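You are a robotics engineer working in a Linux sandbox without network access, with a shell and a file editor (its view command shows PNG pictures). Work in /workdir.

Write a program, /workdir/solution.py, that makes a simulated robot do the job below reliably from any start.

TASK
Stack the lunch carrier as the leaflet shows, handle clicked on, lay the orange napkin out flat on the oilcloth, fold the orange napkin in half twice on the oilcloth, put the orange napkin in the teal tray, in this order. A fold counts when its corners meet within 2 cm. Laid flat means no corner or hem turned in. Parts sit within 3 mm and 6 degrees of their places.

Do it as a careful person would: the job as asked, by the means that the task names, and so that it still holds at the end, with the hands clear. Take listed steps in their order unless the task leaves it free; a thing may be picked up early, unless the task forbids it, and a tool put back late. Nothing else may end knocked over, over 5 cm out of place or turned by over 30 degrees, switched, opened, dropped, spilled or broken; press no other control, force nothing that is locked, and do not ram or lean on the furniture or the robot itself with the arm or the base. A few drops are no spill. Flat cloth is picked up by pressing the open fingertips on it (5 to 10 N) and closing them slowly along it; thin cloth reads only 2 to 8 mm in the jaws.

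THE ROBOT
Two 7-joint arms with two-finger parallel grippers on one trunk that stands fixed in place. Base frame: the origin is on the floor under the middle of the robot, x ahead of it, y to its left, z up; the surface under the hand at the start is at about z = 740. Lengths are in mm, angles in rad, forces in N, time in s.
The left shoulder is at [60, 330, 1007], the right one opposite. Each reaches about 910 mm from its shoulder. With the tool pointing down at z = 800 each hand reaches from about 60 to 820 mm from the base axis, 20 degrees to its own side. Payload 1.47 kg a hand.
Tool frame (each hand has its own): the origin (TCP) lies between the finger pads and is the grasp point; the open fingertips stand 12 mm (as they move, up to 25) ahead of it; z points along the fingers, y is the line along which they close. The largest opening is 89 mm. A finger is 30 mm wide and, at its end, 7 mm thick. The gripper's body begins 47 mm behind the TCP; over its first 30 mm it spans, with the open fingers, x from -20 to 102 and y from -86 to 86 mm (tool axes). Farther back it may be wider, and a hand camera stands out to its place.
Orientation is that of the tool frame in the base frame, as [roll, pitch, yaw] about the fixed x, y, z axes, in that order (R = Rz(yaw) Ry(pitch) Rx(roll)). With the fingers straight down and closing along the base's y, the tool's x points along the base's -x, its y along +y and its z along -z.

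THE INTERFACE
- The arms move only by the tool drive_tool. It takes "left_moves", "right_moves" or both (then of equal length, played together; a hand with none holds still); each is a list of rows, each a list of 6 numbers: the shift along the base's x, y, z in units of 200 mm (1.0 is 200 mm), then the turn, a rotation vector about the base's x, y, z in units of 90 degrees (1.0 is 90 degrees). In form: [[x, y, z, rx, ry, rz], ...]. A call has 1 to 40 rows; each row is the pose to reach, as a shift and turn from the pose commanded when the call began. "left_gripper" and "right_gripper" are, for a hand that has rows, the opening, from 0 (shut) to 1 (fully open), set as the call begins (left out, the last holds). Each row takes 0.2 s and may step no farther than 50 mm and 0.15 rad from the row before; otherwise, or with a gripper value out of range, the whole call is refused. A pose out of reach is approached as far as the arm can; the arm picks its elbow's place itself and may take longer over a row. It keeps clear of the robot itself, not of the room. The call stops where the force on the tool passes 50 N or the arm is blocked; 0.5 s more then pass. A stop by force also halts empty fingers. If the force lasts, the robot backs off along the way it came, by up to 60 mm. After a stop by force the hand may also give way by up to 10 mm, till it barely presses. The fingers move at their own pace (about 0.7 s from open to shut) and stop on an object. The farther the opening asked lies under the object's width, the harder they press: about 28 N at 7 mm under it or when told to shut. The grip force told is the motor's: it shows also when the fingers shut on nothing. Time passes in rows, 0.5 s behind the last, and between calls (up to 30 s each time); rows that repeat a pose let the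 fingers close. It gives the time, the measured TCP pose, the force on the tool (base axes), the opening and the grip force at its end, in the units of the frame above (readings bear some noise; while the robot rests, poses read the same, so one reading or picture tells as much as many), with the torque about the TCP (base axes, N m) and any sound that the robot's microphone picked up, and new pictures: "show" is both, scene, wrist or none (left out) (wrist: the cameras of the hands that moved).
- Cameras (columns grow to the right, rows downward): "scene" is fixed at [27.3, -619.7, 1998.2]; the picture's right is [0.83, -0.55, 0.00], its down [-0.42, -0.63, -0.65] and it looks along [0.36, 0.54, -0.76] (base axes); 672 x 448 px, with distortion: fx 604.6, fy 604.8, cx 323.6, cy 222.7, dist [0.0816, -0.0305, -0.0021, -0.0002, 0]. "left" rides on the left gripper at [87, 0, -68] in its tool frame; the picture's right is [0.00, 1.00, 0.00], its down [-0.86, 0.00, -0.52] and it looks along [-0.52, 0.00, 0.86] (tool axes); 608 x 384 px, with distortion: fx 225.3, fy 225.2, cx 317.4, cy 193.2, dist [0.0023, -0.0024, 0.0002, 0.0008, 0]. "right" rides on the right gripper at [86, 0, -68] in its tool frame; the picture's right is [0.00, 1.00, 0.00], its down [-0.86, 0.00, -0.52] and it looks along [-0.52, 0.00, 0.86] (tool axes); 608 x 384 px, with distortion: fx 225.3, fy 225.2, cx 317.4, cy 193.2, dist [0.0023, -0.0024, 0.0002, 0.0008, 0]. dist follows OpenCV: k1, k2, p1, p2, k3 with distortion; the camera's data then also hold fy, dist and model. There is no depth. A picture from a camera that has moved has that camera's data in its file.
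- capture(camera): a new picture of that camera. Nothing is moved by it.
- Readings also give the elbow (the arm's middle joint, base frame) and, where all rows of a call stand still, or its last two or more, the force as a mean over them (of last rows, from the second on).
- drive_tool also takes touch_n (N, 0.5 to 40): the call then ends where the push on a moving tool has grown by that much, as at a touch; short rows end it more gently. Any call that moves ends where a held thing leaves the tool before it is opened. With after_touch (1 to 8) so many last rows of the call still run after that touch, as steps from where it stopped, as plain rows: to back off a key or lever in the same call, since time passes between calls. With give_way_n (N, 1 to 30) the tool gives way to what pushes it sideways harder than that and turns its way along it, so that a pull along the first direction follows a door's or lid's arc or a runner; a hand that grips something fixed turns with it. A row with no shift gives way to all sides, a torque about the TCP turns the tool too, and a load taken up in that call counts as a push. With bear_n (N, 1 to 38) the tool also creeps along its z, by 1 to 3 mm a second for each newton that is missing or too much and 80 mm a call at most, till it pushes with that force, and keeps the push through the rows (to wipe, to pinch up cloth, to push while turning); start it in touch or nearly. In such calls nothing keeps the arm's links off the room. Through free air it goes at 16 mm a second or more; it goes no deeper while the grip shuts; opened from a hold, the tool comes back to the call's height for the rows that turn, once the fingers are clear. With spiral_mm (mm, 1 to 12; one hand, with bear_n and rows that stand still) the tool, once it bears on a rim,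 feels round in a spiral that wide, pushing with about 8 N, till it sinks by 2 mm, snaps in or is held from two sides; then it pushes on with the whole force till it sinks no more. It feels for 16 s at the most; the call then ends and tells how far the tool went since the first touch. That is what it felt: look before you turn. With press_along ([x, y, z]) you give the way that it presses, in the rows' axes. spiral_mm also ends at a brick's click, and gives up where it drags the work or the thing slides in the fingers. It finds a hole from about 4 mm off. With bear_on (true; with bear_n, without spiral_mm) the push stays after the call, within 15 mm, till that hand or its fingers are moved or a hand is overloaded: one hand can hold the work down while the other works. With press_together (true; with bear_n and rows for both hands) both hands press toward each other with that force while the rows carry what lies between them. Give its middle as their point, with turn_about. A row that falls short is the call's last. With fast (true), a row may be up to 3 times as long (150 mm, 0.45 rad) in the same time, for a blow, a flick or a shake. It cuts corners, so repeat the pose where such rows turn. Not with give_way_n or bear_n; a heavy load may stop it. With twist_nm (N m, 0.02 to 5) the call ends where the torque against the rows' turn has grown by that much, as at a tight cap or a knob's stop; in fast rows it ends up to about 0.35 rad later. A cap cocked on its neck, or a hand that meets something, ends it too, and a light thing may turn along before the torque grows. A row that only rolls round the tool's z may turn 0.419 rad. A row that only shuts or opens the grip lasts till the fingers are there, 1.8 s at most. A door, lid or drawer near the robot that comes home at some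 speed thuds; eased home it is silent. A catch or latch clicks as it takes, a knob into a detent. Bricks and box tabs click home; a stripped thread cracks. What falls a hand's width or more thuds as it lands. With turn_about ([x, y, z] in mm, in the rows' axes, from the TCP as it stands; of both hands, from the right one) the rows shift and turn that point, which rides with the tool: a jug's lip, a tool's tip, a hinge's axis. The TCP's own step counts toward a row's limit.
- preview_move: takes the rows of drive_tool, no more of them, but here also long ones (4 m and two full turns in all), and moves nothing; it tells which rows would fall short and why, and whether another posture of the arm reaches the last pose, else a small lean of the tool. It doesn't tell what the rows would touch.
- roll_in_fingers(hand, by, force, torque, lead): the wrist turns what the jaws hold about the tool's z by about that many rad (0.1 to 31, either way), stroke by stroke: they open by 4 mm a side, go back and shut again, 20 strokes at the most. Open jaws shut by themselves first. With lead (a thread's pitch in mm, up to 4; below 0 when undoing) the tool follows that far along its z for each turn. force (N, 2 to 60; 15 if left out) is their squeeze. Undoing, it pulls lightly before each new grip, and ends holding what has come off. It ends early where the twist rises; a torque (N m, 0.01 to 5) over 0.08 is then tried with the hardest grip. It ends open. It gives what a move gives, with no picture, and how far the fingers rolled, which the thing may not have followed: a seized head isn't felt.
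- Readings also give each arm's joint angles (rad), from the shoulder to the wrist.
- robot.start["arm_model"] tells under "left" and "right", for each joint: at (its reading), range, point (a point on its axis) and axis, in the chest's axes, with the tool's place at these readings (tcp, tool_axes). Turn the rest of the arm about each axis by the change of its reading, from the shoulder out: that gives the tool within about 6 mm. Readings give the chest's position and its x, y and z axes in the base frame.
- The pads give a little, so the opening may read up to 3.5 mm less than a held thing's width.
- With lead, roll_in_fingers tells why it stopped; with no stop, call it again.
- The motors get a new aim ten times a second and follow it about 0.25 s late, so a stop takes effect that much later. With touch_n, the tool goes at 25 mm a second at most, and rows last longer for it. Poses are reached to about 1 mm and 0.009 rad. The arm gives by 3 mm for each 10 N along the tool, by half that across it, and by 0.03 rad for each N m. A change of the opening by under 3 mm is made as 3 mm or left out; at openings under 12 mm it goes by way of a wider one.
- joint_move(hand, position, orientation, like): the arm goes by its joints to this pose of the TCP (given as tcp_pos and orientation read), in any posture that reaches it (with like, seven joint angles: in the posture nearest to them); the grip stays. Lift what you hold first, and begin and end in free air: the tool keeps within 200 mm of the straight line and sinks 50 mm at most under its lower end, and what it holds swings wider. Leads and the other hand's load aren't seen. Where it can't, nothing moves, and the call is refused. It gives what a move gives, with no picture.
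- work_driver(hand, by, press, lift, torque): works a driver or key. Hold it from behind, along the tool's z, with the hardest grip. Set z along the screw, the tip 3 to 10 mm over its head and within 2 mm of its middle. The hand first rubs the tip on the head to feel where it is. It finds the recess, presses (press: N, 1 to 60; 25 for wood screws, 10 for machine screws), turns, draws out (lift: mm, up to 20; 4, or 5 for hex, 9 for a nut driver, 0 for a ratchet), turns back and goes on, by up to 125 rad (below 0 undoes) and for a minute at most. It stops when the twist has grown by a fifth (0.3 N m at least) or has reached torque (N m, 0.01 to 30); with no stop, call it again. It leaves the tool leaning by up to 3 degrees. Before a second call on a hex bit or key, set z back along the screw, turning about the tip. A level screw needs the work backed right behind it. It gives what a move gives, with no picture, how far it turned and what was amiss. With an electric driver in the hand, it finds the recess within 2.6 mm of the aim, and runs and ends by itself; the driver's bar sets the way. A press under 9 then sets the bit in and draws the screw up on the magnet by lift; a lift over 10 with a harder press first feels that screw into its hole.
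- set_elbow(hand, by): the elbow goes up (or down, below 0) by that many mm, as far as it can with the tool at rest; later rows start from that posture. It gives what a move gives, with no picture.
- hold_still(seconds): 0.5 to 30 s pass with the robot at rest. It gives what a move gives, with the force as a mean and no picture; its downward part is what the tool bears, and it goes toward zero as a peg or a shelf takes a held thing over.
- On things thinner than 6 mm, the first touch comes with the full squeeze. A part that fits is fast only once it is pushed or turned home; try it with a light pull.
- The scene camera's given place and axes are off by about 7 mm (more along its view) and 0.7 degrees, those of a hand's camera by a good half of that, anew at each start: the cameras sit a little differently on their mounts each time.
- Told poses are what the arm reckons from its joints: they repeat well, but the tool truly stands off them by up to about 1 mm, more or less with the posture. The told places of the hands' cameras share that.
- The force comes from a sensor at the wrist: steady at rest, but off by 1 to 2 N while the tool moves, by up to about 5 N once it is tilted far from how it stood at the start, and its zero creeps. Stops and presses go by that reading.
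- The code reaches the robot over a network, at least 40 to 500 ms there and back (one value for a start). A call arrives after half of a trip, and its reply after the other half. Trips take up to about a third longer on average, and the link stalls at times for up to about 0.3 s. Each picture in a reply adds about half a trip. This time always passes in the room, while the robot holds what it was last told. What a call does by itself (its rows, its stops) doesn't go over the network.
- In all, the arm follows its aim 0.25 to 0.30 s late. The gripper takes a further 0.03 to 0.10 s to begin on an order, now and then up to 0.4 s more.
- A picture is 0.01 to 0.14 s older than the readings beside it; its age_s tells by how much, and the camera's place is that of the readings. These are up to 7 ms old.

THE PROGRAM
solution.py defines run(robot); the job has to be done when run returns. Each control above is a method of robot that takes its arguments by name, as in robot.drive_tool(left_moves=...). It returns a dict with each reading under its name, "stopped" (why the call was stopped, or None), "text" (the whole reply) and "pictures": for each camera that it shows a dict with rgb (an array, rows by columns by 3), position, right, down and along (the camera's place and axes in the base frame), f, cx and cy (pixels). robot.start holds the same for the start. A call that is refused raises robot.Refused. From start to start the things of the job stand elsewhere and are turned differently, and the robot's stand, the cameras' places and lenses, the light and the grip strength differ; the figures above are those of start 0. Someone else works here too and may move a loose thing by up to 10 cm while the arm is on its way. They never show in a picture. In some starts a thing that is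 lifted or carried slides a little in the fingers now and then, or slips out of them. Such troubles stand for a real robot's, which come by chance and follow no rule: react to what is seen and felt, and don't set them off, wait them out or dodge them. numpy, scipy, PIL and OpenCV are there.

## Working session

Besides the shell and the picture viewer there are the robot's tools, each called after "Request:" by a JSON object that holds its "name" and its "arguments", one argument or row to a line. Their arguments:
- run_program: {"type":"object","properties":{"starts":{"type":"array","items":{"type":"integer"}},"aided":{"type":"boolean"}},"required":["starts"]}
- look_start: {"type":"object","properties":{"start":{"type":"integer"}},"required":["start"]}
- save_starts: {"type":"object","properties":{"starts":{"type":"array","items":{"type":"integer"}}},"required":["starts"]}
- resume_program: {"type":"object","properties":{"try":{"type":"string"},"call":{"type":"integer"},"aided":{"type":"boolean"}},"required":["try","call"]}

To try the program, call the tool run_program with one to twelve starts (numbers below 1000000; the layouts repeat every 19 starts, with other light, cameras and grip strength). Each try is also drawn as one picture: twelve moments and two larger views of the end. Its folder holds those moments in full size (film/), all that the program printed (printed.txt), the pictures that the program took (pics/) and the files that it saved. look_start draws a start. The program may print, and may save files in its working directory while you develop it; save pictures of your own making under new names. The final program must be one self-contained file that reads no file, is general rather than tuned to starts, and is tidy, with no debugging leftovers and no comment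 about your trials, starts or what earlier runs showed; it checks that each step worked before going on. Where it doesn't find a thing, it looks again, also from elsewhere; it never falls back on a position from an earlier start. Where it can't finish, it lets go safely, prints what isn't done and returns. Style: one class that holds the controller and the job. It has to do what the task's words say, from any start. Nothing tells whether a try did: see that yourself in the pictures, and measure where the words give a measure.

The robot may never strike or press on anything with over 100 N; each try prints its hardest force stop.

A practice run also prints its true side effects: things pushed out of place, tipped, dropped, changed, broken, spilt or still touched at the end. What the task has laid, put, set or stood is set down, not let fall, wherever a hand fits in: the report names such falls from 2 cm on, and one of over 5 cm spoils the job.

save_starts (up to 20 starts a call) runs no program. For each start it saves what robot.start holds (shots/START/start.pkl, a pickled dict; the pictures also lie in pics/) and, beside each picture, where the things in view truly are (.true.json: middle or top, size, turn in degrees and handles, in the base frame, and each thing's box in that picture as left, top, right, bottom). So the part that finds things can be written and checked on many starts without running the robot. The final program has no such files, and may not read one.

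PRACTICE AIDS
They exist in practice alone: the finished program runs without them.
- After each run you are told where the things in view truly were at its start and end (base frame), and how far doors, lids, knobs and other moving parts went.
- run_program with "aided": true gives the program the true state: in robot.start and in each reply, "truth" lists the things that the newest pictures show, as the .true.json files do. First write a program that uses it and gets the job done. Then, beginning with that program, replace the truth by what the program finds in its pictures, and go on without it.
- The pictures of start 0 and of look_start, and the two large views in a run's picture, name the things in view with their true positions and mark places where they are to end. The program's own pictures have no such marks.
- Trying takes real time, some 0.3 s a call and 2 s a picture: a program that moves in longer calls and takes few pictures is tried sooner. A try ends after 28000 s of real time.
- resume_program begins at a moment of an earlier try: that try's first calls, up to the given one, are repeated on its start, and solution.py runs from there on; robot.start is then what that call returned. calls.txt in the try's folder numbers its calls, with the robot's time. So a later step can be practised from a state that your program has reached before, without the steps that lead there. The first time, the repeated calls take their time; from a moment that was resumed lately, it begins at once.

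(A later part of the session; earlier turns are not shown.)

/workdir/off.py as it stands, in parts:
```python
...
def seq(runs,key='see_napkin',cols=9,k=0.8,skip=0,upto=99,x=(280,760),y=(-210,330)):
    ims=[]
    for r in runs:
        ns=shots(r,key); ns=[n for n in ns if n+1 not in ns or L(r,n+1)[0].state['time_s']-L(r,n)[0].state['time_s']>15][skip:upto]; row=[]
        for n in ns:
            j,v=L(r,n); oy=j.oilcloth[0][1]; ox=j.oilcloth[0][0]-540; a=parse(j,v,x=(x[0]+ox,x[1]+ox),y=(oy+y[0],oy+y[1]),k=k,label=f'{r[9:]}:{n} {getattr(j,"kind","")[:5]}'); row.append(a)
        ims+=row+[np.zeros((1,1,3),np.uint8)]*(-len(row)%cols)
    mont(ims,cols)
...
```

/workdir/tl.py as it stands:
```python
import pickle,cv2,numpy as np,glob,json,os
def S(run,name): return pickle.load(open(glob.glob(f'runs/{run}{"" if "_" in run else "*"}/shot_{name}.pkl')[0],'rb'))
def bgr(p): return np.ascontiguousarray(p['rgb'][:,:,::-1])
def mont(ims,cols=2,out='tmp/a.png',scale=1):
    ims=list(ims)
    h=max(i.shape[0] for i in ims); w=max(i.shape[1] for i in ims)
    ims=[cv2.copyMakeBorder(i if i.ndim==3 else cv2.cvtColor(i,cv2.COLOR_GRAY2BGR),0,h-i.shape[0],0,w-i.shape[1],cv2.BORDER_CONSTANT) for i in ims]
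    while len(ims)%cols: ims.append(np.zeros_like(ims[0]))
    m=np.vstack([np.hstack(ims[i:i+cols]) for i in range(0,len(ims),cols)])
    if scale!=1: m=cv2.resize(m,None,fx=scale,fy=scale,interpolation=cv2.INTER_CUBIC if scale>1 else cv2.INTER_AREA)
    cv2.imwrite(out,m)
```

```bash
cd /workdir; cat src/80_napkin.py src/90_run.py src/20_camera.py
```

```text
    # ---------------------------------------------------------------- the napkin's steps

    def look_down(self, target, height=1075):
        """A picture from the left hand, straight above a place."""
        self.clear_for(LEFT)
        return self.look_at(LEFT, at_height(target, TABLE) - (height - 670) / 3 * X, height, facing(180, 17), gap=0)

    def find_tray(self):
        for x, y in ((150, 300), (0, 400), (150, 100), (-50, 200)):
            spots, colours, seen = self.top_view(self.look_down(self.oilcloth[0] + (x, y, 0)), TABLE + TRAY_HEIGHT)
            red, blue, _ = self.tints(colours)
            for blob in self.blobs(seen & (red < -0.45) & (abs(blue) < 0.25), 6000):
                middle, size, angle = cv2.minAreaRect(spots[blob][:, :2].astype(np.float32))
                if abs(np.subtract(size, 2 * TRAY_HALF)).max() < 14:
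                    self.tray = vec(*middle, TABLE), turn(UP, wrap(angle, 90))
                    return
        raise RuntimeError("the tray wasn't found")

    def see_napkin(self):
        """Look at the whole napkin from above."""
        places = [self.oilcloth[0] + (x, y, 0) for x, y in ((-80, 300), (-20, 20), (-100, 450), (-100, -200))]
        for target in ([] if self.napkin is None else [self.napkin]) + places:
            for height in (1075, 1100, 1150):
                cloth = self.cloth_in(self.look_down(target, height))
                if not cloth:
                    break
                target = self.napkin = (cloth.outline.min(0) + cloth.outline.max(0)) / 2
                if cloth.whole or height == 1150:
                    return cloth
        raise RuntimeError("the napkin wasn't found")

    @staticmethod
    def hem_grip(hem, index, slant):
        """A pinch beside one of a hem's squares that closes across the hem, or at its end slanting along it."""
        along = unit(np.gradient(hem.points, axis=0)[index])
        if index in (0, SQUARES - 1) and (hem.end is not None or not index):
            point = hem.end - 25 * along if index else hem.corner + 25 * along
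        else:
            point = hem.points[index]
        closing = hem.inward[index] + slant * (-along if index else along)
        return at_height(point + 26 * hem.inward[index], TABLE), heading(closing)

    def tip_grips(self, cloth):
        """Pinches at the points where the napkin's outline stands out, the sharpest first."""
        angles, inward = self.bends(cloth)
        tips = np.nonzero((angles == ndimage.minimum_filter(angles, 15, mode="wrap")) & (angles < 175))[0]
        grips = []
        for k in tips[np.argsort(angles[tips])]:
            point = at_height(cloth.outline[k] + 30 * inward[k], TABLE)
            if point[0] > TABLE_EDGE + 28 and self.cover(cloth, point + np.outer((-22, 0, 22), inward[k])).min() > 0.5:
                grips.append((point, heading(inward[k])))
        return grips

    def plan_pair(self, grips, body, drop):
        """Plan a lay by two pinches, so that the napkin trails on the side of them where a point of it lies."""
        middle = self.oilcloth[0]
        for right, left in sorted((grips, grips[::-1]), key=lambda pair: norm(pair[0][0] - SHOULDER[RIGHT])):
            bar = left[0] - right[0]
            if abs(wrap(heading(bar) - 80)) < 110:
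                way = X * np.sign(np.cross(bar, body - right[0])[2])
                span = norm(bar) - 2
                for y in (-100, -70, -40) if span < 230 else (27 - span / 2,):
                    end = middle + (82 if way[0] > 0 else -145) * X + y * Y
                    plan = self.plan_lay({RIGHT: right, LEFT: left}, {RIGHT: end, LEFT: end + span * Y}, way, drop)
                    if plan:
                        return plan
        return None

    def spreading_plans(self, cloth):
        """Ways to open the napkin further, the most promising first; None stands for one that can't be done."""
        hems, tips, middle = self.hems(cloth), self.tip_grips(cloth), cloth.spots[cloth.mask].mean(0)
        for count in range(SQUARES, 3, -1):
            for slants, hem in product(((0, 0), (1, 0), (0, 1)), hems):
                if len(hem.points) >= count:
                    grips = [self.hem_grip(hem, index, slant) for index, slant in zip((0, count - 1), slants)]
                    self.kind = f"hem {count} {hem.end is not None} {slants}"
                    yield self.plan_pair(grips, grips[0][0] + 100 * hem.inward.mean(0), 275 if count == SQUARES else 310)
        pairs = [(norm(a[0] - b[0]), a, b) for a, b in combinations(tips, 2)]
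        for hem, tip in product(hems, tips):
            grip = self.hem_grip(hem, 0, 0)
            if unit(tip[0] - grip[0]) @ unit(hem.points[1] - hem.points[0]) > 0.85:
                pairs.append((norm(tip[0] - grip[0]) + 200, grip, tip))
        for merit, a, b in sorted(pairs, key=lambda pair: -pair[0])[:12]:
            if 170 < norm(a[0] - b[0]):
                self.kind = f"pair {merit:.0f}"
                yield self.plan_pair([a, b], middle, 290)
        for grip in [self.hem_grip(hem, 0, 1) for hem in hems] + tips + [(at_height(middle, TABLE), 90)]:
            self.kind = "single"
            yield self.plan_lay({LEFT: grip}, {LEFT: self.oilcloth[0] + (-90, -110, 0)}, -Y, 390)

    def flat_corners(self, cloth):
        """The napkin's corners if it lies flat on the oilcloth, else None."""
        whole = [hem for hem in self.hems(cloth) if hem.end is not None]
        if len(whole) == 8 and len(self.facets(cloth)[0]) == SQUARES ** 2 and self.on_oilcloth(cloth.outline, -4).all():
            return whole
        return None

    def spread(self):
        cloth = self.see_napkin()
        if self.flat_corners(cloth):
            return True
        plan = next(filter(None, self.spreading_plans(cloth)), None)
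        if not plan:
            raise RuntimeError("no hand can get at the napkin")
        if RIGHT in plan.pinch:
            self.park(LEFT)
        self.lay(plan)
        self.napkin = self.oilcloth[0] - 30 * X

    @staticmethod
    def hem_middle(hem):
        margins = norm(hem.end - hem.points[-1]) - norm(hem.corner - hem.points[0])
        return hem.points[3:5].mean(0) + margins / 2 * unit(hem.end - hem.corner)

    def fold_first(self, hems):
        sides = sorted(hems, key=lambda hem: (hem.corner - hem.end)[0])[:2]
        right, left = sorted((self.hem_middle(hem) for hem in sides), key=lambda point: point[1])
        across = unit(left - right)
        grips = {RIGHT: (at_height(right + 22 * across, TABLE), heading(across) + 90),
                 LEFT: (at_height(left - 22 * across, TABLE), heading(across) + 90)}
        half = (norm(left - right) / 2 - 23) * Y
        end = self.oilcloth[0] + (-150, 27, 0)
        self.lay(self.plan_lay(grips, {RIGHT: end - half, LEFT: end + half}, -X, 140))

    def fold_second(self, cloth):
        middle, size, angle = cv2.minAreaRect(cloth.outline[:, :2].astype(np.float32))
        across, middle = toward(wrap(angle, 90)), vec(*middle, TABLE)
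        half = min(size) / 2 - 22
        grips = {RIGHT: (middle - half * across, heading(across) + 90), LEFT: (middle + half * across, heading(across) + 90)}
        end = self.oilcloth[0] + (-80, -60, 0)
        self.lay(self.plan_lay(grips, {RIGHT: end - half * X, LEFT: end + half * X}, -Y, 140))

    # ---------------------------------------------------------------- the job

    def attempt(self, step):
        """Run a step and return its result; after trouble, say so and return None."""
        try:
            return step()
        except (RuntimeError, self.robot.Refused) as trouble:
            print("Trouble:", trouble)
            return None

    def achieve(self, lack, step, done, tries=5):
        """Repeat a step till a check shows that it worked; lack says what isn't done otherwise."""
        for _ in range(tries):
            self.attempt(step)
            self.free_hands()
            if self.attempt(done):
                return
        raise RuntimeError(lack)

    def free_hands(self):
        for hand in 2 * list(OTHER):
            if self.held[hand]:
                self.attempt(lambda: self.put_back(hand))
    # ---------------------------------------------------------------- pictures

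    def make_view(self, hand, picture):
        left, _, right = np.linalg.svd(np.column_stack([picture["right"], picture["down"], picture["along"]]))
        told = vec(*picture["position"]), left @ right
        view = SimpleNamespace(
            hand=hand, told=told, pose=nudged(told, self.mount[hand]), tool=self.pose(hand), gap=self.gap(hand),
            image=cv2.GaussianBlur(picture["rgb"].astype(np.float32), (0, 0), 0.7), dist=vec(*picture["dist"]),
            matrix=np.array([[picture["f"], 0, picture["cx"]], [0, picture["fy"], picture["cy"]], [0, 0, 1.0]]))
        view.free = self.beside_fingers(view)
        return view

    def look(self, hand):
        return self.make_view(hand, self.robot.capture(camera=hand)["pictures"][hand])

    def lookout(self, hand, target, height, rotation):
        """Tool pose at a height from which the hand's camera looks at a target, as nearly as the arm can."""
        eye, along = rotation @ CAMERA_PLACE, rotation @ CAMERA_ALONG
        return self.within_reach(hand, (target + along * (height + eye[2] - target[2]) / along[2] - eye, rotation))

    def look_at(self, hand, target, height, rotation, **options):
        self.travel(hand, self.lookout(hand, target, height, rotation), **options)
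        return self.look(hand)

    @staticmethod
    def project(view, points):
        q = (points - view.pose[0]) @ view.pose[1]
        x, y = (np.clip(q[..., k] / np.maximum(q[..., 2], 1e-3), -2.5, 2.5) for k in (0, 1))
        k1, k2, p1, p2 = view.dist[:4]
        r2 = x * x + y * y
        radial = 1 + k1 * r2 + k2 * r2 * r2
        bent = np.stack([x * radial + 2 * p1 * x * y + p2 * (r2 + 2 * x * x),
                         y * radial + 2 * p2 * x * y + p1 * (r2 + 2 * y * y)], -1)
        return bent * np.diag(view.matrix)[:2] + view.matrix[:2, 2]

    @staticmethod
    def rays(view, pixels):
        flat = cv2.undistortPoints(np.asarray(pixels, float).reshape(-1, 1, 2), view.matrix, view.dist)[:, 0]
        return unit(np.column_stack([flat, np.ones(len(flat))]) @ view.pose[1].T)

    def on_level(self, view, pixels, z):
        rays = self.rays(view, pixels)
        return view.pose[0] + rays * ((z - view.pose[0][2]) / np.minimum(rays[:, 2:], -1e-3))

    @staticmethod
    def pick(image, pixels):
        """Values of an image at pixels of any array shape; zero outside it."""
        flat = pixels.reshape(-1, 2).astype(np.float32)
        padded = np.pad(flat, ((0, -len(flat) % 256), (0, 0))).reshape(-1, 256, 2)
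        values = cv2.remap(image, padded, None, cv2.INTER_LINEAR).reshape(-1, *image.shape[2:])
        return values[:len(flat)].reshape(pixels.shape[:-1] + image.shape[2:])

    def colours(self, view, points):
        """The colours seen toward points, and which of these are in the picture and clear of the fingers."""
        pixels = self.project(view, points)
        return self.pick(view.image, pixels), self.pick(view.free, pixels) > 0.99

    def gripper_boxes(self, gap):
        """Rough boxes round the fingers and their links, as (x, y, z) ranges in the tool frame."""
        tip, inner = self.tip_length(gap), gap / 2
        boxes = [((-45, 45), (-55, 55), (-240, -88))]
        for side in (1, -1):
            boxes += [((-16, 16), (side * inner, side * (inner + 8)), (tip - 22, tip)),
                      ((-16, 16), (side * inner, side * (inner + 14)), (tip - 45, tip - 22)),
                      ((-20, 20), (side * (inner - 4), side * (inner + 24)), (tip - 62, tip - 45)),
                      ((-20, 20), (0, side * (inner + 42)), (-88, tip - 62))]
        return boxes

    @lru_cache
    def hand_model(self, gap):
        """Boxes round the gripper and its camera, and points all through them."""
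        boxes = self.gripper_boxes(gap) + [((70, 103), (-16, 16), (-88, -47)), ((30, 90), (-12, 12), (-130, -80))]
        return np.array(boxes), np.vstack([box_corners(*(np.linspace(*span, 4) for span in box)) for box in boxes])

    def beside_fingers(self, view):
        """Mask of the part of a hand's picture that its own gripper leaves free."""
        free = np.ones(view.image.shape[:2], np.uint8)
        for box in self.gripper_boxes(view.gap)[1:] + [((-37, 37), (-40, 40), (-80, -76))]:
            corners = self.project(view, apply(view.tool, box_corners(*box)))
            cv2.fillConvexPoly(free, cv2.convexHull(corners.astype(np.int32)), 0)
        free[-30:] = 0
        return cv2.erode(free, np.ones((7, 7), np.uint8), borderValue=0).astype(np.float32)

    @staticmethod
    def tints(colours):
        """Log ratios of red and of blue to green, and log brightness."""
        log = np.log(colours + 8)
        return log[..., 0] - log[..., 1], log[..., 2] - log[..., 1], log[..., 1]

    def top_view(self, view, z):
        """A level over the table as a grid of spots 2 mm apart, their colours and which of them are in view."""
        spots = grid(np.arange(280, 900, 2), np.arange(-460, 800, 2), z)
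        return (spots, *self.colours(view, spots))

    @staticmethod
    def blobs(mask, least):
        """The connected patches of a mask with at least so many cells, the largest first."""
        labels = ndimage.label(ndimage.binary_opening(mask))[0]
        sizes = np.bincount(labels.ravel())
        return [labels == k for k in np.argsort(-sizes) if k and sizes[k] >= least]

    # ---------------------------------------------------------------- the oilcloth, and the cameras' mounts

    def yellow(self, colours):
        red, blue, light = self.tints(colours)
        return (red > -0.12) & (red < 0.26) & (blue < -0.55 - red) & (light > 4.0)

    def find_dots(self, view):
        """Centres of the oilcloth's dots in a picture."""
        ground = cv2.medianBlur(view.image.astype(np.uint8), 13).astype(np.float32)
        red, blue, _ = self.tints(ground)
        inside = ndimage.binary_erosion((abs(red - 0.07) < 0.22) & (blue < -0.4) & (view.free > 0), iterations=6)
        rise = view.image[..., 2] - ground[..., 2]
        dots = []
        for v, u in zip(*np.nonzero(inside & (rise > 12) & (rise == ndimage.maximum_filter(rise, 9)))):
            patch = rise[v - 6:v + 7, u - 6:u + 7] - 0.4 * rise[v, u]
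            labels = ndimage.label(patch > 0)[0]
            blob = labels == labels[6, 6]
            if blob[1:-1, 1:-1].sum() == blob.sum():
                dots.append(vec(u - 6, v - 6) + ndimage.center_of_mass(blob * patch)[::-1])
        return np.array(dots)

    def camera_from_dots(self, view):
        """The camera's pose in the frame of the dot lattice, and the cells of the dots; None if they are too few."""
        dots = self.find_dots(view)
        if len(dots) < 20:
            return None
        spots = self.on_level(view, dots, TABLE)
        links = (spots[:, None] - spots[None]).reshape(-1, 3)
        links = links[abs(norm(links) - DOT_PITCH.mean()) < 5]
        angle = np.degrees(np.angle(np.sum((links[:, 0] + 1j * links[:, 1]) ** 4))) / 4
        results = []
        for yaw in (angle, angle + 90):
            seed = spots[np.argmin(norm(spots - np.median(spots, 0)))]
            trial = SimpleNamespace(**vars(view))
            trial.pose = chain(inverse((seed, turn(UP, yaw))), view.pose)
            for radius, tolerance in ((100, 9), (150, 6), (400, 5), (400, 1.5)):
                flat = self.on_level(trial, dots, 0)[:, :2]
                cells = np.round(flat / DOT_PITCH)
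                good = (norm(flat) < radius) & (norm(flat - cells * DOT_PITCH) < tolerance)
                if good.sum() < 8:
                    break
                points, start = np.column_stack([cells * DOT_PITCH, 0 * cells[:, 0]])[good], trial.pose

                def misfit(change):
                    trial.pose = nudged(start, change)
                    return (self.project(trial, points) - dots[good]).ravel()

                fit = least_squares(misfit, np.zeros(6), loss="cauchy", f_scale=0.4, x_scale="jac")
                trial.pose = nudged(start, fit.x)
            else:
                results.append((np.median(abs(fit.fun)) * len(dots) / good.sum(), good.sum(), trial.pose, cells[good]))
        best = min(results, key=lambda result: result[0], default=None)
        return best[2:] if best and best[0] < 0.4 and best[1] >= 18 else None

    def solve_mounts(self, sightings):
        """Fit both cameras' mounting errors and the oilcloth's pose to (view, camera pose on the lattice, cells)."""
        def lattice(view, seen, mount):
            return chain(nudged(view.told, mount), inverse(seen))

        def mounts(x):
            return {LEFT: x[:6], RIGHT: x[6:12]}

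        def misfit(x):
            errors = [x[:12] / np.tile([10, 10, 10, 0.03, 0.03, 0.03], 2)]
            for view, seen, _ in sightings:
                eye = nudged(view.told, mounts(x)[view.hand])
                tilt = Rotation.from_matrix(turn(UP, -x[14]) @ eye[1] @ seen[1].T)
                half_turn = turn(UP, 180 * round(tilt.magnitude() / np.pi))
                offset = turn(UP, -x[14]) @ (eye[0] - vec(x[12], x[13], TABLE)) - half_turn @ seen[0]
                errors += [np.r_[wrap(offset[:2], DOT_PITCH), offset[2]] / 0.6,
                           (tilt * Rotation.from_matrix(half_turn)).as_rotvec() / 0.001]
            return np.concatenate(errors)

        first = lattice(*sightings[0][:2], np.zeros(6))
        x = np.r_[np.zeros(12), first[0][:2], wrap(heading(first[1][:, 0]), 180)]
        x = least_squares(misfit, x, loss="soft_l1", f_scale=2, x_scale="jac").x
        self.mount = mounts(x)
        frame = vec(x[12], x[13], TABLE), turn(UP, x[14])
        cells = np.vstack([
            np.round(apply(chain(inverse(frame), lattice(view, seen, self.mount[view.hand])),
                           np.column_stack([own * DOT_PITCH, 0 * own[:, 0]]))[:, :2] / DOT_PITCH)
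            for view, seen, own in sightings])
        middle = [max(range(-8, 9), key=lambda k: np.sum(abs(column - k) <= 4)) for column in cells.T]
        self.oilcloth = apply(frame, np.r_[middle * DOT_PITCH, 0]), frame[1]

    def calibrate(self):
        """Find the oilcloth and learn from its dots how the cameras sit on the hands."""
        self.move_both({hand: [(at_height(self.pose(hand)[0], SAFE_HEIGHT + 30), facing(180))] for hand in OTHER},
                       {hand: 0 for hand in OTHER})
        for target in (vec(540, 300, TABLE), vec(540, 100, TABLE), vec(540, 520, TABLE)):
            spots, colours, seen = self.top_view(self.look_at(LEFT, target, 1060, facing(180, 20)), TABLE)
            cloth = self.blobs(self.yellow(colours) & seen, 10000)
            if cloth:
                break
        else:
            raise RuntimeError("the oilcloth wasn't found")
        middle, sightings = spots[cloth[0]].mean(0), []
        for hand, views in CALIBRATION_VIEWS.items():
            for x, y, yaw, pitch in views:
                view = self.look_at(hand, middle + (x, y, 0), SAFE_HEIGHT, facing(yaw, pitch))
                seen = self.camera_from_dots(view)
                if seen:
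                    sightings.append((view, *seen))
                if sum(sighting[0].hand == hand for sighting in sightings) == 3:
                    break
            if hand == LEFT:
                self.park(hand)
        if {sighting[0].hand for sighting in sightings} != {LEFT, RIGHT}:
            raise RuntimeError("the oilcloth's dots couldn't be made out")
        self.solve_mounts(sightings)
```

```bash
cd /workdir; cat build.py dev.py sub.py exp_base.py off.py lg; tail -40 runs/025_start0/solution.py
```

```text
import glob,sys,pickle,base64
s=''.join(open(f).read() for f in sorted(glob.glob('src/*.py')))
open('job.py','w').write(s)
mem='MEM=None\n'
if len(sys.argv)>2:
    run,n=sys.argv[2],int(sys.argv[3]); sh=pickle.load(open(f'runs/{run}/shot_{n:03d}.pkl','rb'))
    mem='MEM=%r\n'%base64.b64encode(pickle.dumps((sh['memory'],sh['state'])))
    t=sh['state']['time_s']; print([l.strip() for l in open(f'runs/{run}/calls.txt') if 'capture' in l and 0<=float(l.split()[1])-t<3], sh['who'])
if len(sys.argv)>1: s+='\n'+open('dev.py').read()+mem+open(sys.argv[1]).read()
open('solution.py','w').write(s)

# ======================================================== development hooks
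import pickle, time, traceback
np.set_printoptions(precision=1, suppress=True, linewidth=170)
class Dev(LunchJob):
    count = 0
    def __init__(self, robot):
        super().__init__(robot); self.logf = open('log.txt', 'w'); self.T = {}; self.calls = 0; self.tag = ''
        self.note_truth(robot.start)
        if MEM:
            import base64
            m, st = pickle.loads(base64.b64decode(MEM)); vars(self).update(m); self.state = {**st, **robot.start}; self.count = 0
    def note_truth(self, r):
        self.T.update({t['name']: t for t in r.get('truth') or []})
    def log(self, *a):
        print(f"[{self.state['time_s']:.0f}]", *a, file=self.logf, flush=True)
    def memory(self):
        return {k: v for k, v in vars(self).items() if k not in ('robot', 'state', 'logf')}
    def look(self, hand):
        r = self.robot.capture(camera=hand); self.note_truth(r); pic = r['pictures'][hand]
        who = '/'.join(f.name for f in traceback.extract_stack()[-4:-1])
        pickle.dump(dict(pic=pic, hand=hand, who=who, memory=self.memory(), truth=r.get('truth'), state={k: v for k, v in self.state.items() if k not in ('pictures', 'text', 'truth')}), open(f'shot_{self.count:03d}.pkl', 'wb'))
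        self.log(f'LOOK {self.count:03d}', hand, who); self.count += 1
        return self.make_view(hand, pic)
    def scene(self):
        r = self.robot.capture(camera='scene'); self.note_truth(r); return r
    def drive(self, **a):
        s = super().drive(**a); t = self.state
        who = '/'.join([f.name for f in traceback.extract_stack()[:-1] if f.name not in ('move', 'move_both', 'go', 'drive')][-2:])
        for h in (LEFT, RIGHT):
            if h + '_moves' in a:
                self.log(who, h[0], len(a[h + '_moves']), self.pose(h)[0], 'F', self.force(h), 'gap', self.gap(h), {k: v for k, v in a.items() if not k.endswith(('moves', 'gripper'))} or '', 'STOP ' + s.split('hand):')[-1][:60] if s else '', 'j', np.array(t[h + '_joint angles']))
        extra = [l for l in t['text'].splitlines() if not l.startswith(('time_s', 'left_', 'right_', 'chest', 'left joints allow', 'right joints allow', 'stopped in row'))]
        if extra: self.log('   text:', ' | '.join(extra)[:400])
        return s
    def gauge(self, hand, views, freedom=IN_PINCH):
        h = self.held[hand]; old = h.pose
        try: super().gauge(hand, views, freedom)
        finally:
            d = chain(inverse(old), h.pose); self.log('   gauge', h.name, d[0], np.degrees(Rotation.from_matrix(d[1]).as_rotvec()), 'support %.2f' % self.support(views, chain(self.pose(hand), h.pose), SHAPES[h.name], 2))
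    def spot(self, name, view):
        ok = super().spot(name, view); p = self.parts.get(name)
        self.log('   spot', name, ok, *((p[0], '%.1f' % heading(p[1][:, 0]), p[1][:, 2]) if ok else ()))
        return ok
    def tell(self, *names):
        for n in names:
            t = self.T.get(n); print(n, t and (t.get('centre'), t.get('yaw'), t.get('tilt'), t.get('foot_top_z')))
    def track(self, name, view, *a):
        ok = super().track(name, view, *a); p = self.parts[name]; v = self.past_load(view); o = self.shape_of(name)
        self.log('   track', name, ok, p[0], '%.1f' % heading(p[1][:, 0]), 'support %.2f seen %d/%d' % (self.support([v], p, o), self.trace(v, p, o)[3].sum(), len(o.edges)))
        return ok
    def guard(self, *steps):
        try:
            for step in steps: step()
        except RuntimeError as e:
            print('FAIL', e); self.log('FAIL', e)
    def nap(self, tag='', hand=None, say=True):
        if hand: self.look(hand)
        else: self.scene()
        t = self.T['orange napkin']; c = np.array(t['own_corners'])
        line = f"{tag} {c.astype(int).tolist()} open {t['lies_open']} top {t['top_z']:.0f} gaps {self.gap(LEFT)} {self.gap(RIGHT)}".replace(', ', ',')
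        self.log('NAP', line)
        if say: print(line)
        return c
    def cheat(self):
        self.scene(); self.oilcloth = vec(*self.T['oilcloth']['top']), np.eye(3)
    def props(self):
        """obstacles from the truth, as if the carrier were finished"""
        self.scene()
        for n, t in ((CARRIER, 'lunch carrier'), (RED, 'red lunch pot'), (YELLOW, 'yellow lunch pot')):
            self.parts[n] = at_height(self.T[t]['centre'], TABLE), turn(UP, self.T[t]['yaw'] + 180)
        self.stack = [CARRIER, RED, YELLOW, LID, HANDLE, SPOON]
    def pinch(self, hand, pose, *a, **k):
        g = super().pinch(hand, pose, *a, **k); self.note += f" {hand[0]}{g}/{np.degrees(np.arccos(min(1,-pose[1][2,2]))):.0f}"; return g
    note = ''; kind = ''
def sub(p,a,b):
    p='/workdir/src/'+p; s=open(p).read(); assert s.count(a)==1,(p,s.count(a),a); open(p,'w').write(s.replace(a,b))
def method(p,name,new):
    """replace a whole method (with its decorator kept)"""
    import re
    p='/workdir/src/'+p; s=open(p).read(); i=s.index(f'    def {name}(')
    m=re.search(r'\n\n(    (def |@|# --)|\Z)|\n\Z',s[i:]); j=i+m.start()
    open(p,'w').write(s[:i]+new.strip('\n')+s[j:])

def tools(j):
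    O=j.oilcloth[0]
    def release(hands,gap=50):
        j.move_both({h:[j.pose(h)] for h in hands},{h:gap for h in hands},rest=1)
        j.move_both({h:[j.within_reach(h,shifted(j.pose(h),z*UP)) for z in (30,110)] for h in hands})
    def grab(hand,p,R,gap=40,keep=None,steps=(28,16,0),height=950):
        j.travel(hand,j.within_reach(hand,j.fingertips(p+70*UP,R,gap)),height,gap=gap)
        j.go(hand,j.fingertips(p+14*UP,R,gap),gap=gap,step=30)
        j.move(hand,j.fingertips(at_height(p,TABLE-6),R,gap),touch_n=3,step=10)
        last=gap
        for g in (gap,*steps):
            d=np.zeros(3) if keep is None else keep*(last-g)/2/200
            j.drive(**{hand+'_moves':[[*d,0,0,0]]*2,hand+'_gripper':g/FULL_GAP},bear_n=6,press_along=[0,0,-1]); last=g
        print('grab',hand,p[:2],'lean %.0f'%np.degrees(np.arccos(-R[2,2])),'gap',j.gap(hand),'off',j.tips(hand)-p)
    def survey(tag):
        j.travel(RIGHT,(vec(380,-150,1030),facing(270)))
        j.look_at(LEFT,O-135*X,1075,facing(180,17),gap=0); return j.nap(tag)*(1,1,0)+TABLE*UP
    def at(q,R): return q-24.3*R[:,2],R
    def go2(goals,**k):
        st=j.move_both(goals,**k); err=[round(j.error(h,goals[h][-1])) for h in goals]
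        if st or max(err)>5: print('  short',err,st)
    return O,release,grab,survey,at,go2
from tl import *
import subprocess,types,glob as G
open('job.py','w').write(''.join(open(f).read() for f in sorted(G.glob('src/*.py'))))
from job import *
np.set_printoptions(precision=2,suppress=True,linewidth=170)
def J(): return LunchJob(types.SimpleNamespace(start={}))
def VW(j,s,h):
    j.state.update(s['state']); return j.make_view(h,s['pic'])
def img(v): return np.ascontiguousarray(v.image[:,:,::-1]).clip(0,255).astype(np.uint8)
def calib(run):
    j=J(); si=[]
    for n in 'calL0 calL1 calL2 calR0 calR1 calR2 survey car red yel'.split():
        v=VW(j,S(run,n),LEFT if 'L' in n else RIGHT); r=j.camera_from_dots(v)
        if r: si.append((v,*r))
    j.solve_mounts(si); j.si=si; return j
import os
def cal(run):
    f=f'tmp/cal_{run}.pkl'
    if not os.path.exists(f):
        j=calib(run); pickle.dump((j.mount,j.oilcloth),open(f,'wb'))
    j=J(); j.mount,j.oilcloth=pickle.load(open(f,'rb')); return j
def over(j,v,pose,sh,half=90,k=3,centre=None,span=1.5):
    _,px,n,seen=j.trace(v,pose,sh); h=j.edge_hits(v,pose,sh,span)
    u=j.project(v,apply(pose,sh.edges[:,:3].mean(0)) if centre is None else centre); u=np.clip(u,0,[608,384]); x0,y0=int(u[0])-half,int(u[1])-half
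    im=cv2.copyMakeBorder(img(v),300,300,300,300,0)[y0+300:y0+300+2*half,x0+300:x0+300+2*half]
    im=cv2.resize(im,None,fx=k,fy=k,interpolation=cv2.INTER_CUBIC)
    for p,s,w in zip((px-[x0,y0]+.5)*k-.5,seen,h.weight):
        if s: cv2.circle(im,(int(round(p[0])),int(round(p[1]))),1,(0,255,0) if w>.5 else (255,0,255),-1)
    return im
RUNS=[f'007_start{k}' for k in (4,8,12,13,15,16,25,28)]
def TR(run): return pickle.load(open(f'runs/{run}/truth.pkl','rb'))
def L(run,n):
    s=pickle.load(open(glob.glob(f'runs/{run}{"" if "_" in run else "*"}/shot_{n:03d}.pkl')[0],'rb')); j=J(); vars(j).update(s['memory']); j.state.update(s['state']); j.shot=s
    return j,j.make_view(s['hand'],s['pic'])
def film(run,ns,cols=3,scale=1,**k):
    ims=[]
    for n in ns:
        j,v=L(run,n); im=bgr(j.shot['pic']); cv2.putText(im,f"{n} {v.hand[0]} {j.shot['who'][-40:]}",(5,378),0,0.5,(0,0,255),1); ims.append(im)
    mont(ims,cols,scale=scale,**k)
def top(j,v,x=(280,800),y=(-60,660),outline=True,truth=True,z=TABLE+2):
    spots,col,seen=j.top_view(v,z)
    a=np.ascontiguousarray(col[...,::-1].clip(0,255).astype(np.uint8))
    c=j.cloth_in(v) if outline else None
    if c:
        for p in c.outline[::2]: a[int((p[0]-280)/2),int((p[1]+460)/2)]=(255,0,0)
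    a=np.ascontiguousarray(a[(x[0]-280)//2:(x[1]-280)//2,(y[0]+460)//2:(y[1]+460)//2][::-1,::-1])
    t={t['name']:t for t in j.shot.get('truth') or []}.get('orange napkin')
    if truth and t:
        for k,p in enumerate(t['own_corners']):
            u=(int((y[1]-p[1])/2),int((x[1]-p[0])/2)); cv2.circle(a,u,3,(0,255,0),1); cv2.putText(a,str(k),(u[0]+3,u[1]-3),0,0.4,(0,80,0),1)
    return a
def shots(run,key=''):
    out=[]
    for f in sorted(glob.glob(f'runs/{run}/shot_*.pkl')):
        if key in pickle.load(open(f,'rb'))['who']: out.append(int(f[-7:-4]))
    return out
def tops(runs,key,cols=None,scale=1,skip=0,**k):
    rows=[[top(*L(r,n),**k) for n in shots(r,key)[skip:]] for r in runs]
    w=cols or max(map(len,rows)); ims=[]
    for row in rows: ims+=row+[np.zeros((1,1,3),np.uint8)]*(-len(row)%w)
    mont(ims,w,scale=scale)
def crops(run,ns,cols=4,box=(170,130,440,330),scale=1.6):
    ims=[]
    for n in ns:
        j,v=L(run,n); im=np.ascontiguousarray(bgr(j.shot['pic'])[box[1]:box[3],box[0]:box[2]]); cv2.putText(im,f"{n}{v.hand[0]}",(3,12),0,0.4,(255,0,0),1); ims.append(im)
    mont(ims,cols,scale=scale)
def scenes(run,ns=None,cols=3,box=(130,60,400,330),scale=2):
    fs=sorted(glob.glob(f'runs/{run}/pics/*scene.png')); fs=fs if ns is None else [fs[n] for n in ns]
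    mont([cv2.imread(f)[box[1]:box[3],box[0]:box[2]] for f in fs],cols,scale=scale)
def parse(j,v,x=(280,780),y=(20,560),k=1.5,z=TABLE+2,label=''):
    sp=grid(np.arange(x[1],x[0],-2/k),np.arange(y[1],y[0],-2/k),z); col,_=j.colours(v,sp); a=np.ascontiguousarray(col[...,::-1].clip(0,255).astype(np.uint8))
    P=lambda p:(int(round((y[1]-p[1])*k/2)),int(round((x[1]-p[0])*k/2)))
    c=j.cloth_in(v,z)
    if c:
        for p in c.outline[::2]: cv2.circle(a,P(p),0,(255,0,0))
        for n,f in enumerate(j.facets(c)):
            for (i,m),s in f.items():
                cv2.circle(a,P(s[0]),2,(0,0,0),-1)
                for key in ((i+1,m),(i,m+1)):
                    if key in f: cv2.line(a,P(s[0]),P(f[key][0]),[(0,0,0),(160,0,0),(0,120,0),(160,0,160)][n%4])
        for h in j.hems(c):
            cv2.polylines(a,[np.array([P(p) for p in [h.corner,*h.points]+([h.end] if h.end is not None else [])])],False,(255,0,255),2); cv2.circle(a,P(h.corner),6,(255,0,255),1)
    t={t['name']:t for t in j.shot.get('truth') or []}.get('orange napkin')
    for n,p in enumerate(t['own_corners'] if t else []): cv2.circle(a,P(p),2,(0,255,0) if p[2]<743 else (255,255,0),-1)
    cv2.putText(a,label+('' if c and c.whole else ' cut'),(3,12),0,0.45,(255,255,255),1)
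    return a
def seq(runs,key='see_napkin',cols=9,k=0.8,skip=0,upto=99,x=(280,760),y=(-210,330)):
    ims=[]
    for r in runs:
        ns=shots(r,key); ns=[n for n in ns if n+1 not in ns or L(r,n+1)[0].state['time_s']-L(r,n)[0].state['time_s']>15][skip:upto]; row=[]
        for n in ns:
            j,v=L(r,n); oy=j.oilcloth[0][1]; ox=j.oilcloth[0][0]-540; a=parse(j,v,x=(x[0]+ox,x[1]+ox),y=(oy+y[0],oy+y[1]),k=k,label=f'{r[9:]}:{n} {getattr(j,"kind","")[:5]}'); row.append(a)
        ims+=row+[np.zeros((1,1,3),np.uint8)]*(-len(row)%cols)
    mont(ims,cols)
def zoom(items,cols=4,k=2.6,x=(-215,185),y=(-160,220),over=False):
    ims=[]
    for r,n in items:
        j,v=L(r,n); O=j.oilcloth[0]; xx=(O[0]+x[0],O[0]+x[1]); yy=(O[1]+y[0],O[1]+y[1])
        if over: ims.append(parse(j,v,x=xx,y=yy,k=k,label=f'{r}:{n}')); continue
        v.image=j.shot['pic']['rgb'].astype(np.float32)
        sp=grid(np.arange(xx[1],xx[0],-2/k),np.arange(yy[1],yy[0],-2/k),TABLE+2); col,_=j.colours(v,sp); a=np.ascontiguousarray((1.25*col[...,::-1]).clip(0,255).astype(np.uint8))
        t={t['name']:t for t in j.shot.get('truth') or []}.get('orange napkin')
        for p in t['own_corners'] if t else []: cv2.circle(a,(int((yy[1]-p[1])*k/2),int((xx[1]-p[0])*k/2)),2,(0,255,0) if p[2]<742 else (255,255,0),-1)
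        cv2.putText(a,f'{r}:{n} {getattr(j,"kind","")} {getattr(j,"note","")}',(3,12),0,0.45,(255,255,255),1); ims.append(a)
    mont(ims,cols)
#!/bin/bash
# lg run from to
grep -v "text: \(left\|right\) joints allow a turn about the tool's z of: \[[-0-9., ]*\]\( | right joints.*\]\)\?$" runs/$1/log.txt | awk -v a=${2:-0} -v b=${3:-99999} '{t=substr($1,2)+0} t>=a&&t<=b' | sed -e 's/  */ /g' -e 's/\[ /[/g' $( [ -z "$J" ] && echo '-e s/.j.\[[^]]*\]$//' ) | cut -c1-${W:-200}
        ok = super().track(name, view, *a); p = self.parts[name]; v = self.past_load(view); o = self.shape_of(name)
        self.log('   track', name, ok, p[0], '%.1f' % heading(p[1][:, 0]), 'support %.2f seen %d/%d' % (self.support([v], p, o), self.trace(v, p, o)[3].sum(), len(o.edges)))
        return ok
    def guard(self, *steps):
        try:
            for step in steps: step()
        except RuntimeError as e:
            print('FAIL', e); self.log('FAIL', e)
    def nap(self, tag='', hand=None, say=True):
        if hand: self.look(hand)
        else: self.scene()
        t = self.T['orange napkin']; c = np.array(t['own_corners'])
        line = f"{tag} {c.astype(int).tolist()} open {t['lies_open']} top {t['top_z']:.0f} gaps {self.gap(LEFT)} {self.gap(RIGHT)}".replace(', ', ',')
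        self.log('NAP', line)
        if say: print(line)
        return c
    def cheat(self):
        self.scene(); self.oilcloth = vec(*self.T['oilcloth']['top']), np.eye(3)
    def props(self):
        """obstacles from the truth, as if the carrier were finished"""
        self.scene()
        for n, t in ((CARRIER, 'lunch carrier'), (RED, 'red lunch pot'), (YELLOW, 'yellow lunch pot')):
            self.parts[n] = at_height(self.T[t]['centre'], TABLE), turn(UP, self.T[t]['yaw'] + 180)
        self.stack = [CARRIER, RED, YELLOW, LID, HANDLE, SPOON]
    def pinch(self, hand, pose, *a, **k):
        g = super().pinch(hand, pose, *a, **k); self.note += f" {hand[0]}{g}/{np.degrees(np.arccos(min(1,-pose[1][2,2]))):.0f}"; return g
    note = ''; kind = ''
MEM=None
def run(robot):
    j=Dev(robot)
    def main():
        j.calibrate(); j.props(); j.find_tray(); print('tray',j.tray[0]-j.oilcloth[0])
        for k in range(9):
            j.note=''
            if j.attempt(j.spread): break
            j.scene(); print(k,j.kind,j.note,'open',j.T['orange napkin']['lies_open'],'t%.0f'%j.state['time_s'])
        else: return
        j.note=''; j.nap('flat'); j.fold_first(j.flat_corners(j.see_napkin())); j.nap('fold1'+j.note); j.napkin=j.oilcloth[0]+(-80,27,0)
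        j.note=''; j.fold_second(j.see_napkin()); j.nap('fold2'+j.note); j.see_napkin()
    j.guard(main)
```

```bash
cd /workdir; ls runs | grep -E '^02[4-7]'; python -c "
from off import *
seq(['025_start0','025_start8','025_start2','025_start5'],cols=9,k=0.8)
"
```

```text
024_start13
025_start0
025_start1
025_start11
025_start16
025_start18
025_start2
025_start5
025_start8
026_start13
027_start13
```

View /workdir/tmp/a.png

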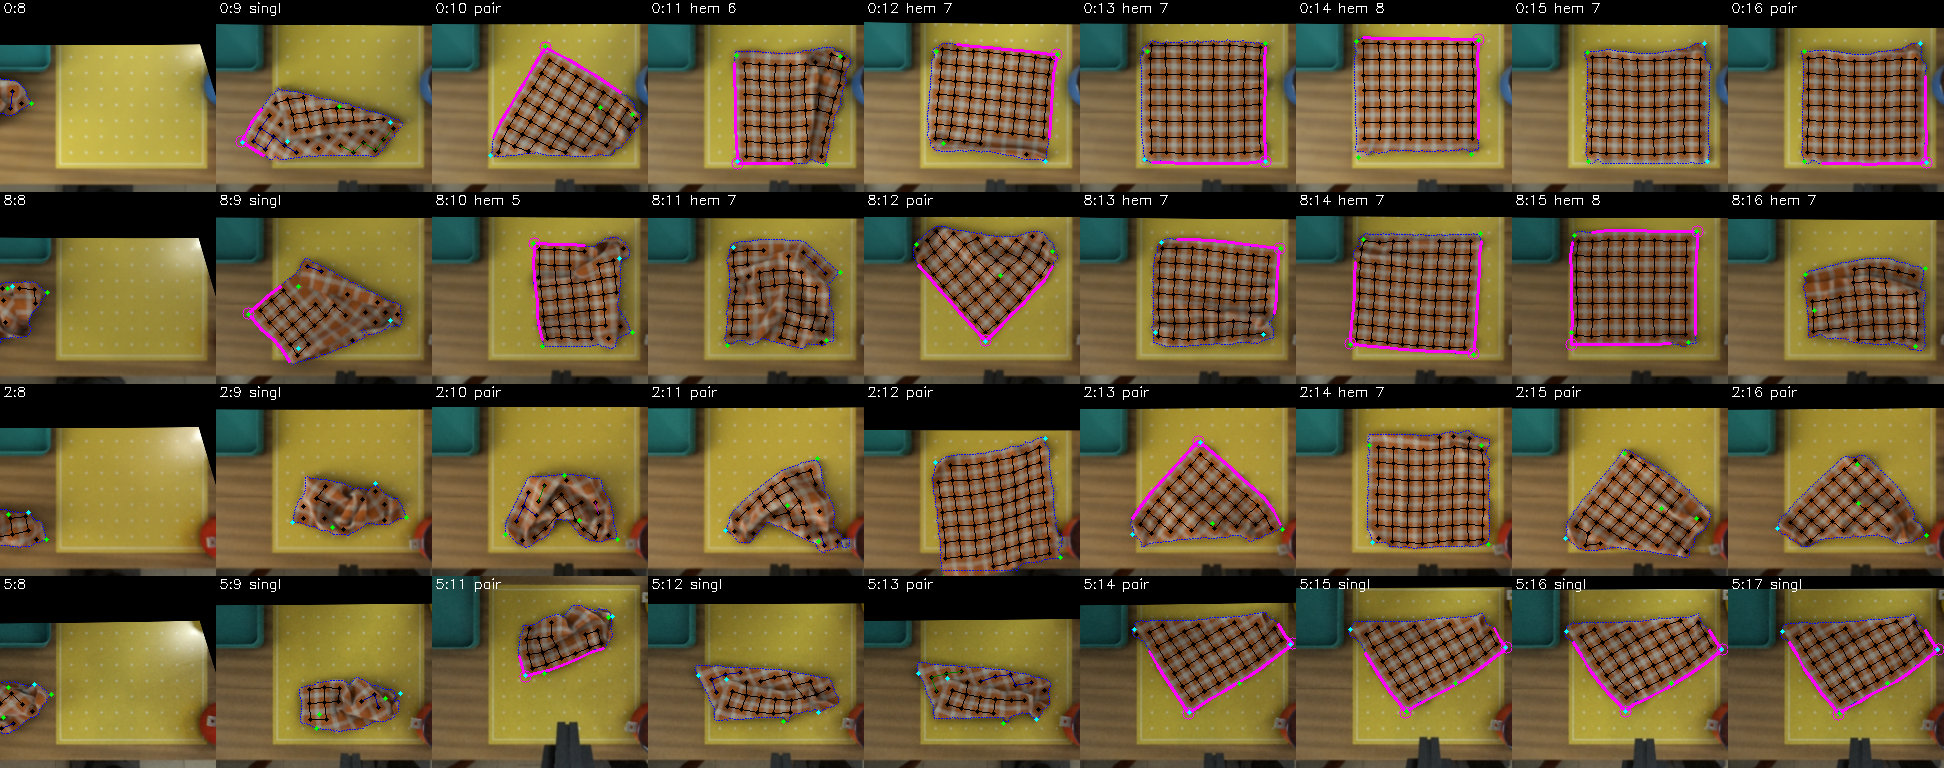

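```bash
cd /workdir; cp -r src bak/src_025; python - <<'E'
import json,glob,numpy as np
for k in range(19):
    T={}
    for f in glob.glob(f'shots/{k}/**/*.true.json',recursive=True)+glob.glob(f'shots/{k}/*.true.json'):
        d=json.load(open(f)); d=d if isinstance(d,list) else d.get('things',d)
        T.update({t['name']:t for t in d})
    O=np.array(T['oilcloth']['top'][:2])
    print(k,O.astype(int),*[(n[:3],(np.array(t.get('centre',t.get('top'))[:2])-O).astype(int).tolist()) for n,t in T.items() if n not in('oilcloth','teal tray') and 'centre' in t])
E
cat src/50_carrier.py | sed -n 1,75p
```

```text
0 [540 270] ('lun', [7, -249]) ('red', [-152, -281]) ('yel', [162, -300]) ('car', [-66, -446]) ('lun', [145, -489]) ('car', [126, -413]) ('ora', [-33, 363]) ('whi', [74, -665]) ('blu', [74, -587]) ('red', [28, -587]) ('ten', [-96, -654])
1 [540 320] ('lun', [5, -291]) ('red', [-162, -273]) ('yel', [160, -303]) ('car', [-70, -452]) ('lun', [140, -501]) ('car', [118, -424]) ('ora', [-114, 252]) ('whi', [74, -665]) ('blu', [120, -743]) ('red', [28, -587]) ('ten', [-96, -653])
2 [540 320] ('lun', [4, -285]) ('red', [-160, -219]) ('yel', [159, -283]) ('car', [-60, -444]) ('lun', [97, -483]) ('car', [158, -438]) ('ora', [-139, 325]) ('red', [28, -587]) ('blu', [28, -665]) ('whi', [120, -587])
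3 [540 320] ('lun', [13, -294]) ('red', [-149, -266]) ('yel', [162, -300]) ('car', [-70, -452]) ('lun', [97, -483]) ('car', [138, -436]) ('ora', [-120, 355]) ('whi', [74, -665]) ('blu', [120, -743]) ('red', [28, -587]) ('ten', [-96, -653])
4 [540 320] ('lun', [7, -289]) ('red', [-164, -291]) ('yel', [162, -300]) ('car', [-70, -452]) ('lun', [133, -501]) ('car', [119, -422]) ('ora', [-54, 299]) ('whi', [74, -665]) ('blu', [120, -743]) ('red', [28, -587]) ('ten', [-96, -653])
5 [540 320] ('lun', [8, -300]) ('red', [-148, -219]) ('yel', [155, -255]) ('car', [-70, -452]) ('lun', [119, -483]) ('car', [133, -416]) ('ora', [-96, 301]) ('whi', [74, -665]) ('blu', [120, -743]) ('red', [28, -587]) ('ten', [-96, -654])
6 [540 270] ('lun', [8, -283]) ('red', [-149, -283]) ('yel', [160, -291]) ('car', [-155, -448]) ('lun', [137, -484]) ('car', [123, -416]) ('ora', [-68, 307]) ('red', [28, -587]) ('blu', [74, -587])
7 [540 220] ('lun', [8, -300]) ('red', [-149, -230]) ('yel', [162, -300]) ('car', [-71, -451]) ('lun', [98, -483]) ('car', [128, -417]) ('ora', [-74, 285]) ('blu', [74, -587]) ('whi', [74, -665]) ('red', [74, -743]) ('ten', [-96, -653])
8 [590 220] ('lun', [8, -300]) ('red', [-152, -261]) ('yel', [156, -302]) ('car', [-70, -452]) ('lun', [166, -487]) ('car', [151, -421]) ('ora', [-71, 305]) ('whi', [74, -665]) ('blu', [74, -587]) ('ten', [-96, -653]) ('red', [74, -743])
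9 [540 320] ('lun', [8, -271]) ('red', [-168, -250]) ('yel', [162, -300]) ('car', [-79, -433]) ('lun', [97, -483]) ('car', [98, -430]) ('ora', [-67, 287]) ('whi', [74, -665]) ('red', [28, -587]) ('blu', [28, -665])
10 [540 320] ('lun', [16, -294]) ('red', [-138, -251]) ('yel', [162, -300]) ('car', [-144, -424]) ('lun', [74, -483]) ('car', [141, -435]) ('ora', [-48, 318]) ('whi', [74, -665]) ('blu', [120, -743]) ('red', [28, -587]) ('ten', [-96, -653])
11 [540 220] ('lun', [8, -258]) ('red', [-167, -231]) ('yel', [162, -295]) ('car', [-147, -430]) ('lun', [98, -483]) ('car', [105, -426]) ('ora', [-102, 319]) ('blu', [74, -587]) ('whi', [74, -665]) ('red', [74, -743]) ('ten', [-96, -653])
12 [540 320] ('lun', [11, -297]) ('red', [-149, -290]) ('yel', [162, -300]) ('car', [-70, -452]) ('lun', [159, -505]) ('car', [81, -427]) ('ora', [-83, 283]) ('red', [28, -587]) ('blu', [74, -587]) ('whi', [120, -587])
13 [540 270] ('lun', [9, -266]) ('red', [-155, -293]) ('yel', [161, -314]) ('car', [-70, -452]) ('lun', [97, -483]) ('car', [118, -434]) ('ora', [-98, 339])
14 [540 320] ('lun', [4, -284]) ('red', [-169, -214]) ('yel', [160, -281]) ('car', [-70, -452]) ('lun', [143, -486]) ('car', [79, -428]) ('ora', [-61, 313]) ('whi', [74, -665]) ('blu', [120, -743]) ('red', [28, -587]) ('ten', [-96, -653])
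15 [540 220] ('lun', [8, -300]) ('red', [-181, -243]) ('yel', [156, -277]) ('car', [-70, -452]) ('lun', [152, -467]) ('car', [106, -416]) ('ora', [-60, 278]) ('red', [28, -587]) ('blu', [28, -665]) ('whi', [74, -665]) ('lea', [366, -433])
16 [540 220] ('lun', [15, -224]) ('red', [-159, -291]) ('yel', [162, -300]) ('car', [-58, -448]) ('lun', [115, -467]) ('car', [141, -409]) ('ora', [-95, 258])
17 [540 270] ('lun', [8, -300]) ('red', [-151, -272]) ('yel', [157, -279]) ('car', [-70, -452]) ('lun', [97, -483]) ('car', [90, -416]) ('ora', [-49, 342]) ('whi', [74, -665]) ('red', [28, -587]) ('blu', [120, -743])
18 [540 320] ('lun', [13, -285]) ('red', [-156, -287]) ('yel', [162, -300]) ('car', [-70, -452]) ('lun', [147, -508]) ('car', [136, -417]) ('ora', [-69, 302]) ('whi', [74, -665]) ('blu', [120, -743]) ('red', [28, -587]) ('ten', [-96, -654])
    # ---------------------------------------------------------------- picking and placing

    def posts(self, without=None):
        """What stands on the table, as rows of x, y, radius and top of upright cylinders."""
        rows = []
        for name, pose in self.parts.items():
            if name == CARRIER:
                top = POT_HEIGHT + TIER * (self.tiers() - 1)
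                own = [(0, 0, POT_RADIUS, top + 8 * (LID in self.stack)), (0, SOCKET_OFFSET, 10, SOCKET_HEIGHT)]
                own += [(x, 0, *size) for x in (ROD_OFFSET, -ROD_OFFSET) for size in ((3, ROD_HEIGHT), (15, top - 8))]
                own += [(x, 0, 12, HANDLE_FOOT + 30) for x in range(-68, 69, 17)] * (HANDLE in self.stack)
                own += [(0, SOCKET_OFFSET, 24, 160)] * (SPOON in self.stack)
            elif name in (RED, YELLOW):
                own = [(x, 0, 14, 46) for x in (ROD_OFFSET, -ROD_OFFSET)]
                own += [(0, 0, POT_RADIUS, POT_HEIGHT)] * (name != without)
            else:
                continue
            rows += [(*apply(pose, (x, y, 0))[:2], radius, TABLE + top) for x, y, radius, top in own]
        return np.array(rows)

    @staticmethod
    def room(points, posts):
        """Least distance between points and the posts."""
        points = points[:, None]
        return np.maximum(norm(points[..., :2] - posts[:, :2]) - posts[:, 2], points[..., 2] - posts[:, 3]).min()

    def clearance(self, pose, gap, posts):
        """Least distance between the gripper at a pose and the posts."""
        return self.room(apply(pose, self.hand_model(gap)[1]), posts)

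    def ease(self, hand, pose):
        """How comfortably an arm takes a pose; below zero it can't."""
        return min(self.spare_reach(hand, pose) / 2, (self.spare_twist(hand, pose) - 10) / 2)

    def clear_for(self, hand):
        """Park the other hand if it is over the work."""
        other = OTHER[hand]
        if self.pose(other)[0][1] * np.sign(SHOULDER[other][1]) < 450:
            self.park(other)

    def take(self, name, choose, gap, widths):
        """Pick a part up with the grasp that choose offers; returns the hand that holds it."""
        self.search(name)
        for _ in range(5):
            hand, planned = choose(None)
            self.clear_for(hand)
            above = self.within_reach(hand, shifted(planned, 110 * UP))
            self.travel(hand, above, gap=gap)
            view = self.look(hand)
            if not (self.track(name, view, 0.75) or self.spot(name, view)):
                self.search(name, hand)
                continue
            for neighbour in set(self.parts) & {CARRIER, RED, YELLOW} - {name}:
                self.notice(neighbour, view)
            grasp = choose((hand, planned))[1]
            if norm(grasp[0] - planned[0]) < 12 and angle_between(grasp[1], planned[1]) < 10:
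                break
        else:
            raise RuntimeError(f"the {name} doesn't stay put")
        self.go(hand, self.within_reach(hand, shifted(grasp, 70 * UP)), shifted(grasp, 30 * UP), step=25, rest=1)
        if self.move(hand, grasp, touch_n=6, rest=1) and self.error(hand, grasp) > 4:
            raise RuntimeError(f"the fingers met something over the {name}")
        self.set_gap(hand, 0, 2)
        if not widths[0] < self.gap(hand) < widths[1]:
            self.set_gap(hand, gap, 2)
            raise RuntimeError(f"the fingers didn't close on the {name}")
        found = self.parts.pop(name)
        self.held[hand] = SimpleNamespace(name=name, pose=chain(inverse(self.pose(hand)), found), origin=found, gap=gap)
        self.go(hand, shifted(self.pose(hand), 15 * UP), step=8)
        return hand

    def best_grasp(self, name, candidates, gap, planned):
        """Of (grasp, pose at the carrier, merit), the one with most room and reach; a planned one is kept to."""
        posts, options = self.posts(name), []
        for grasp, over, merit in candidates:
```

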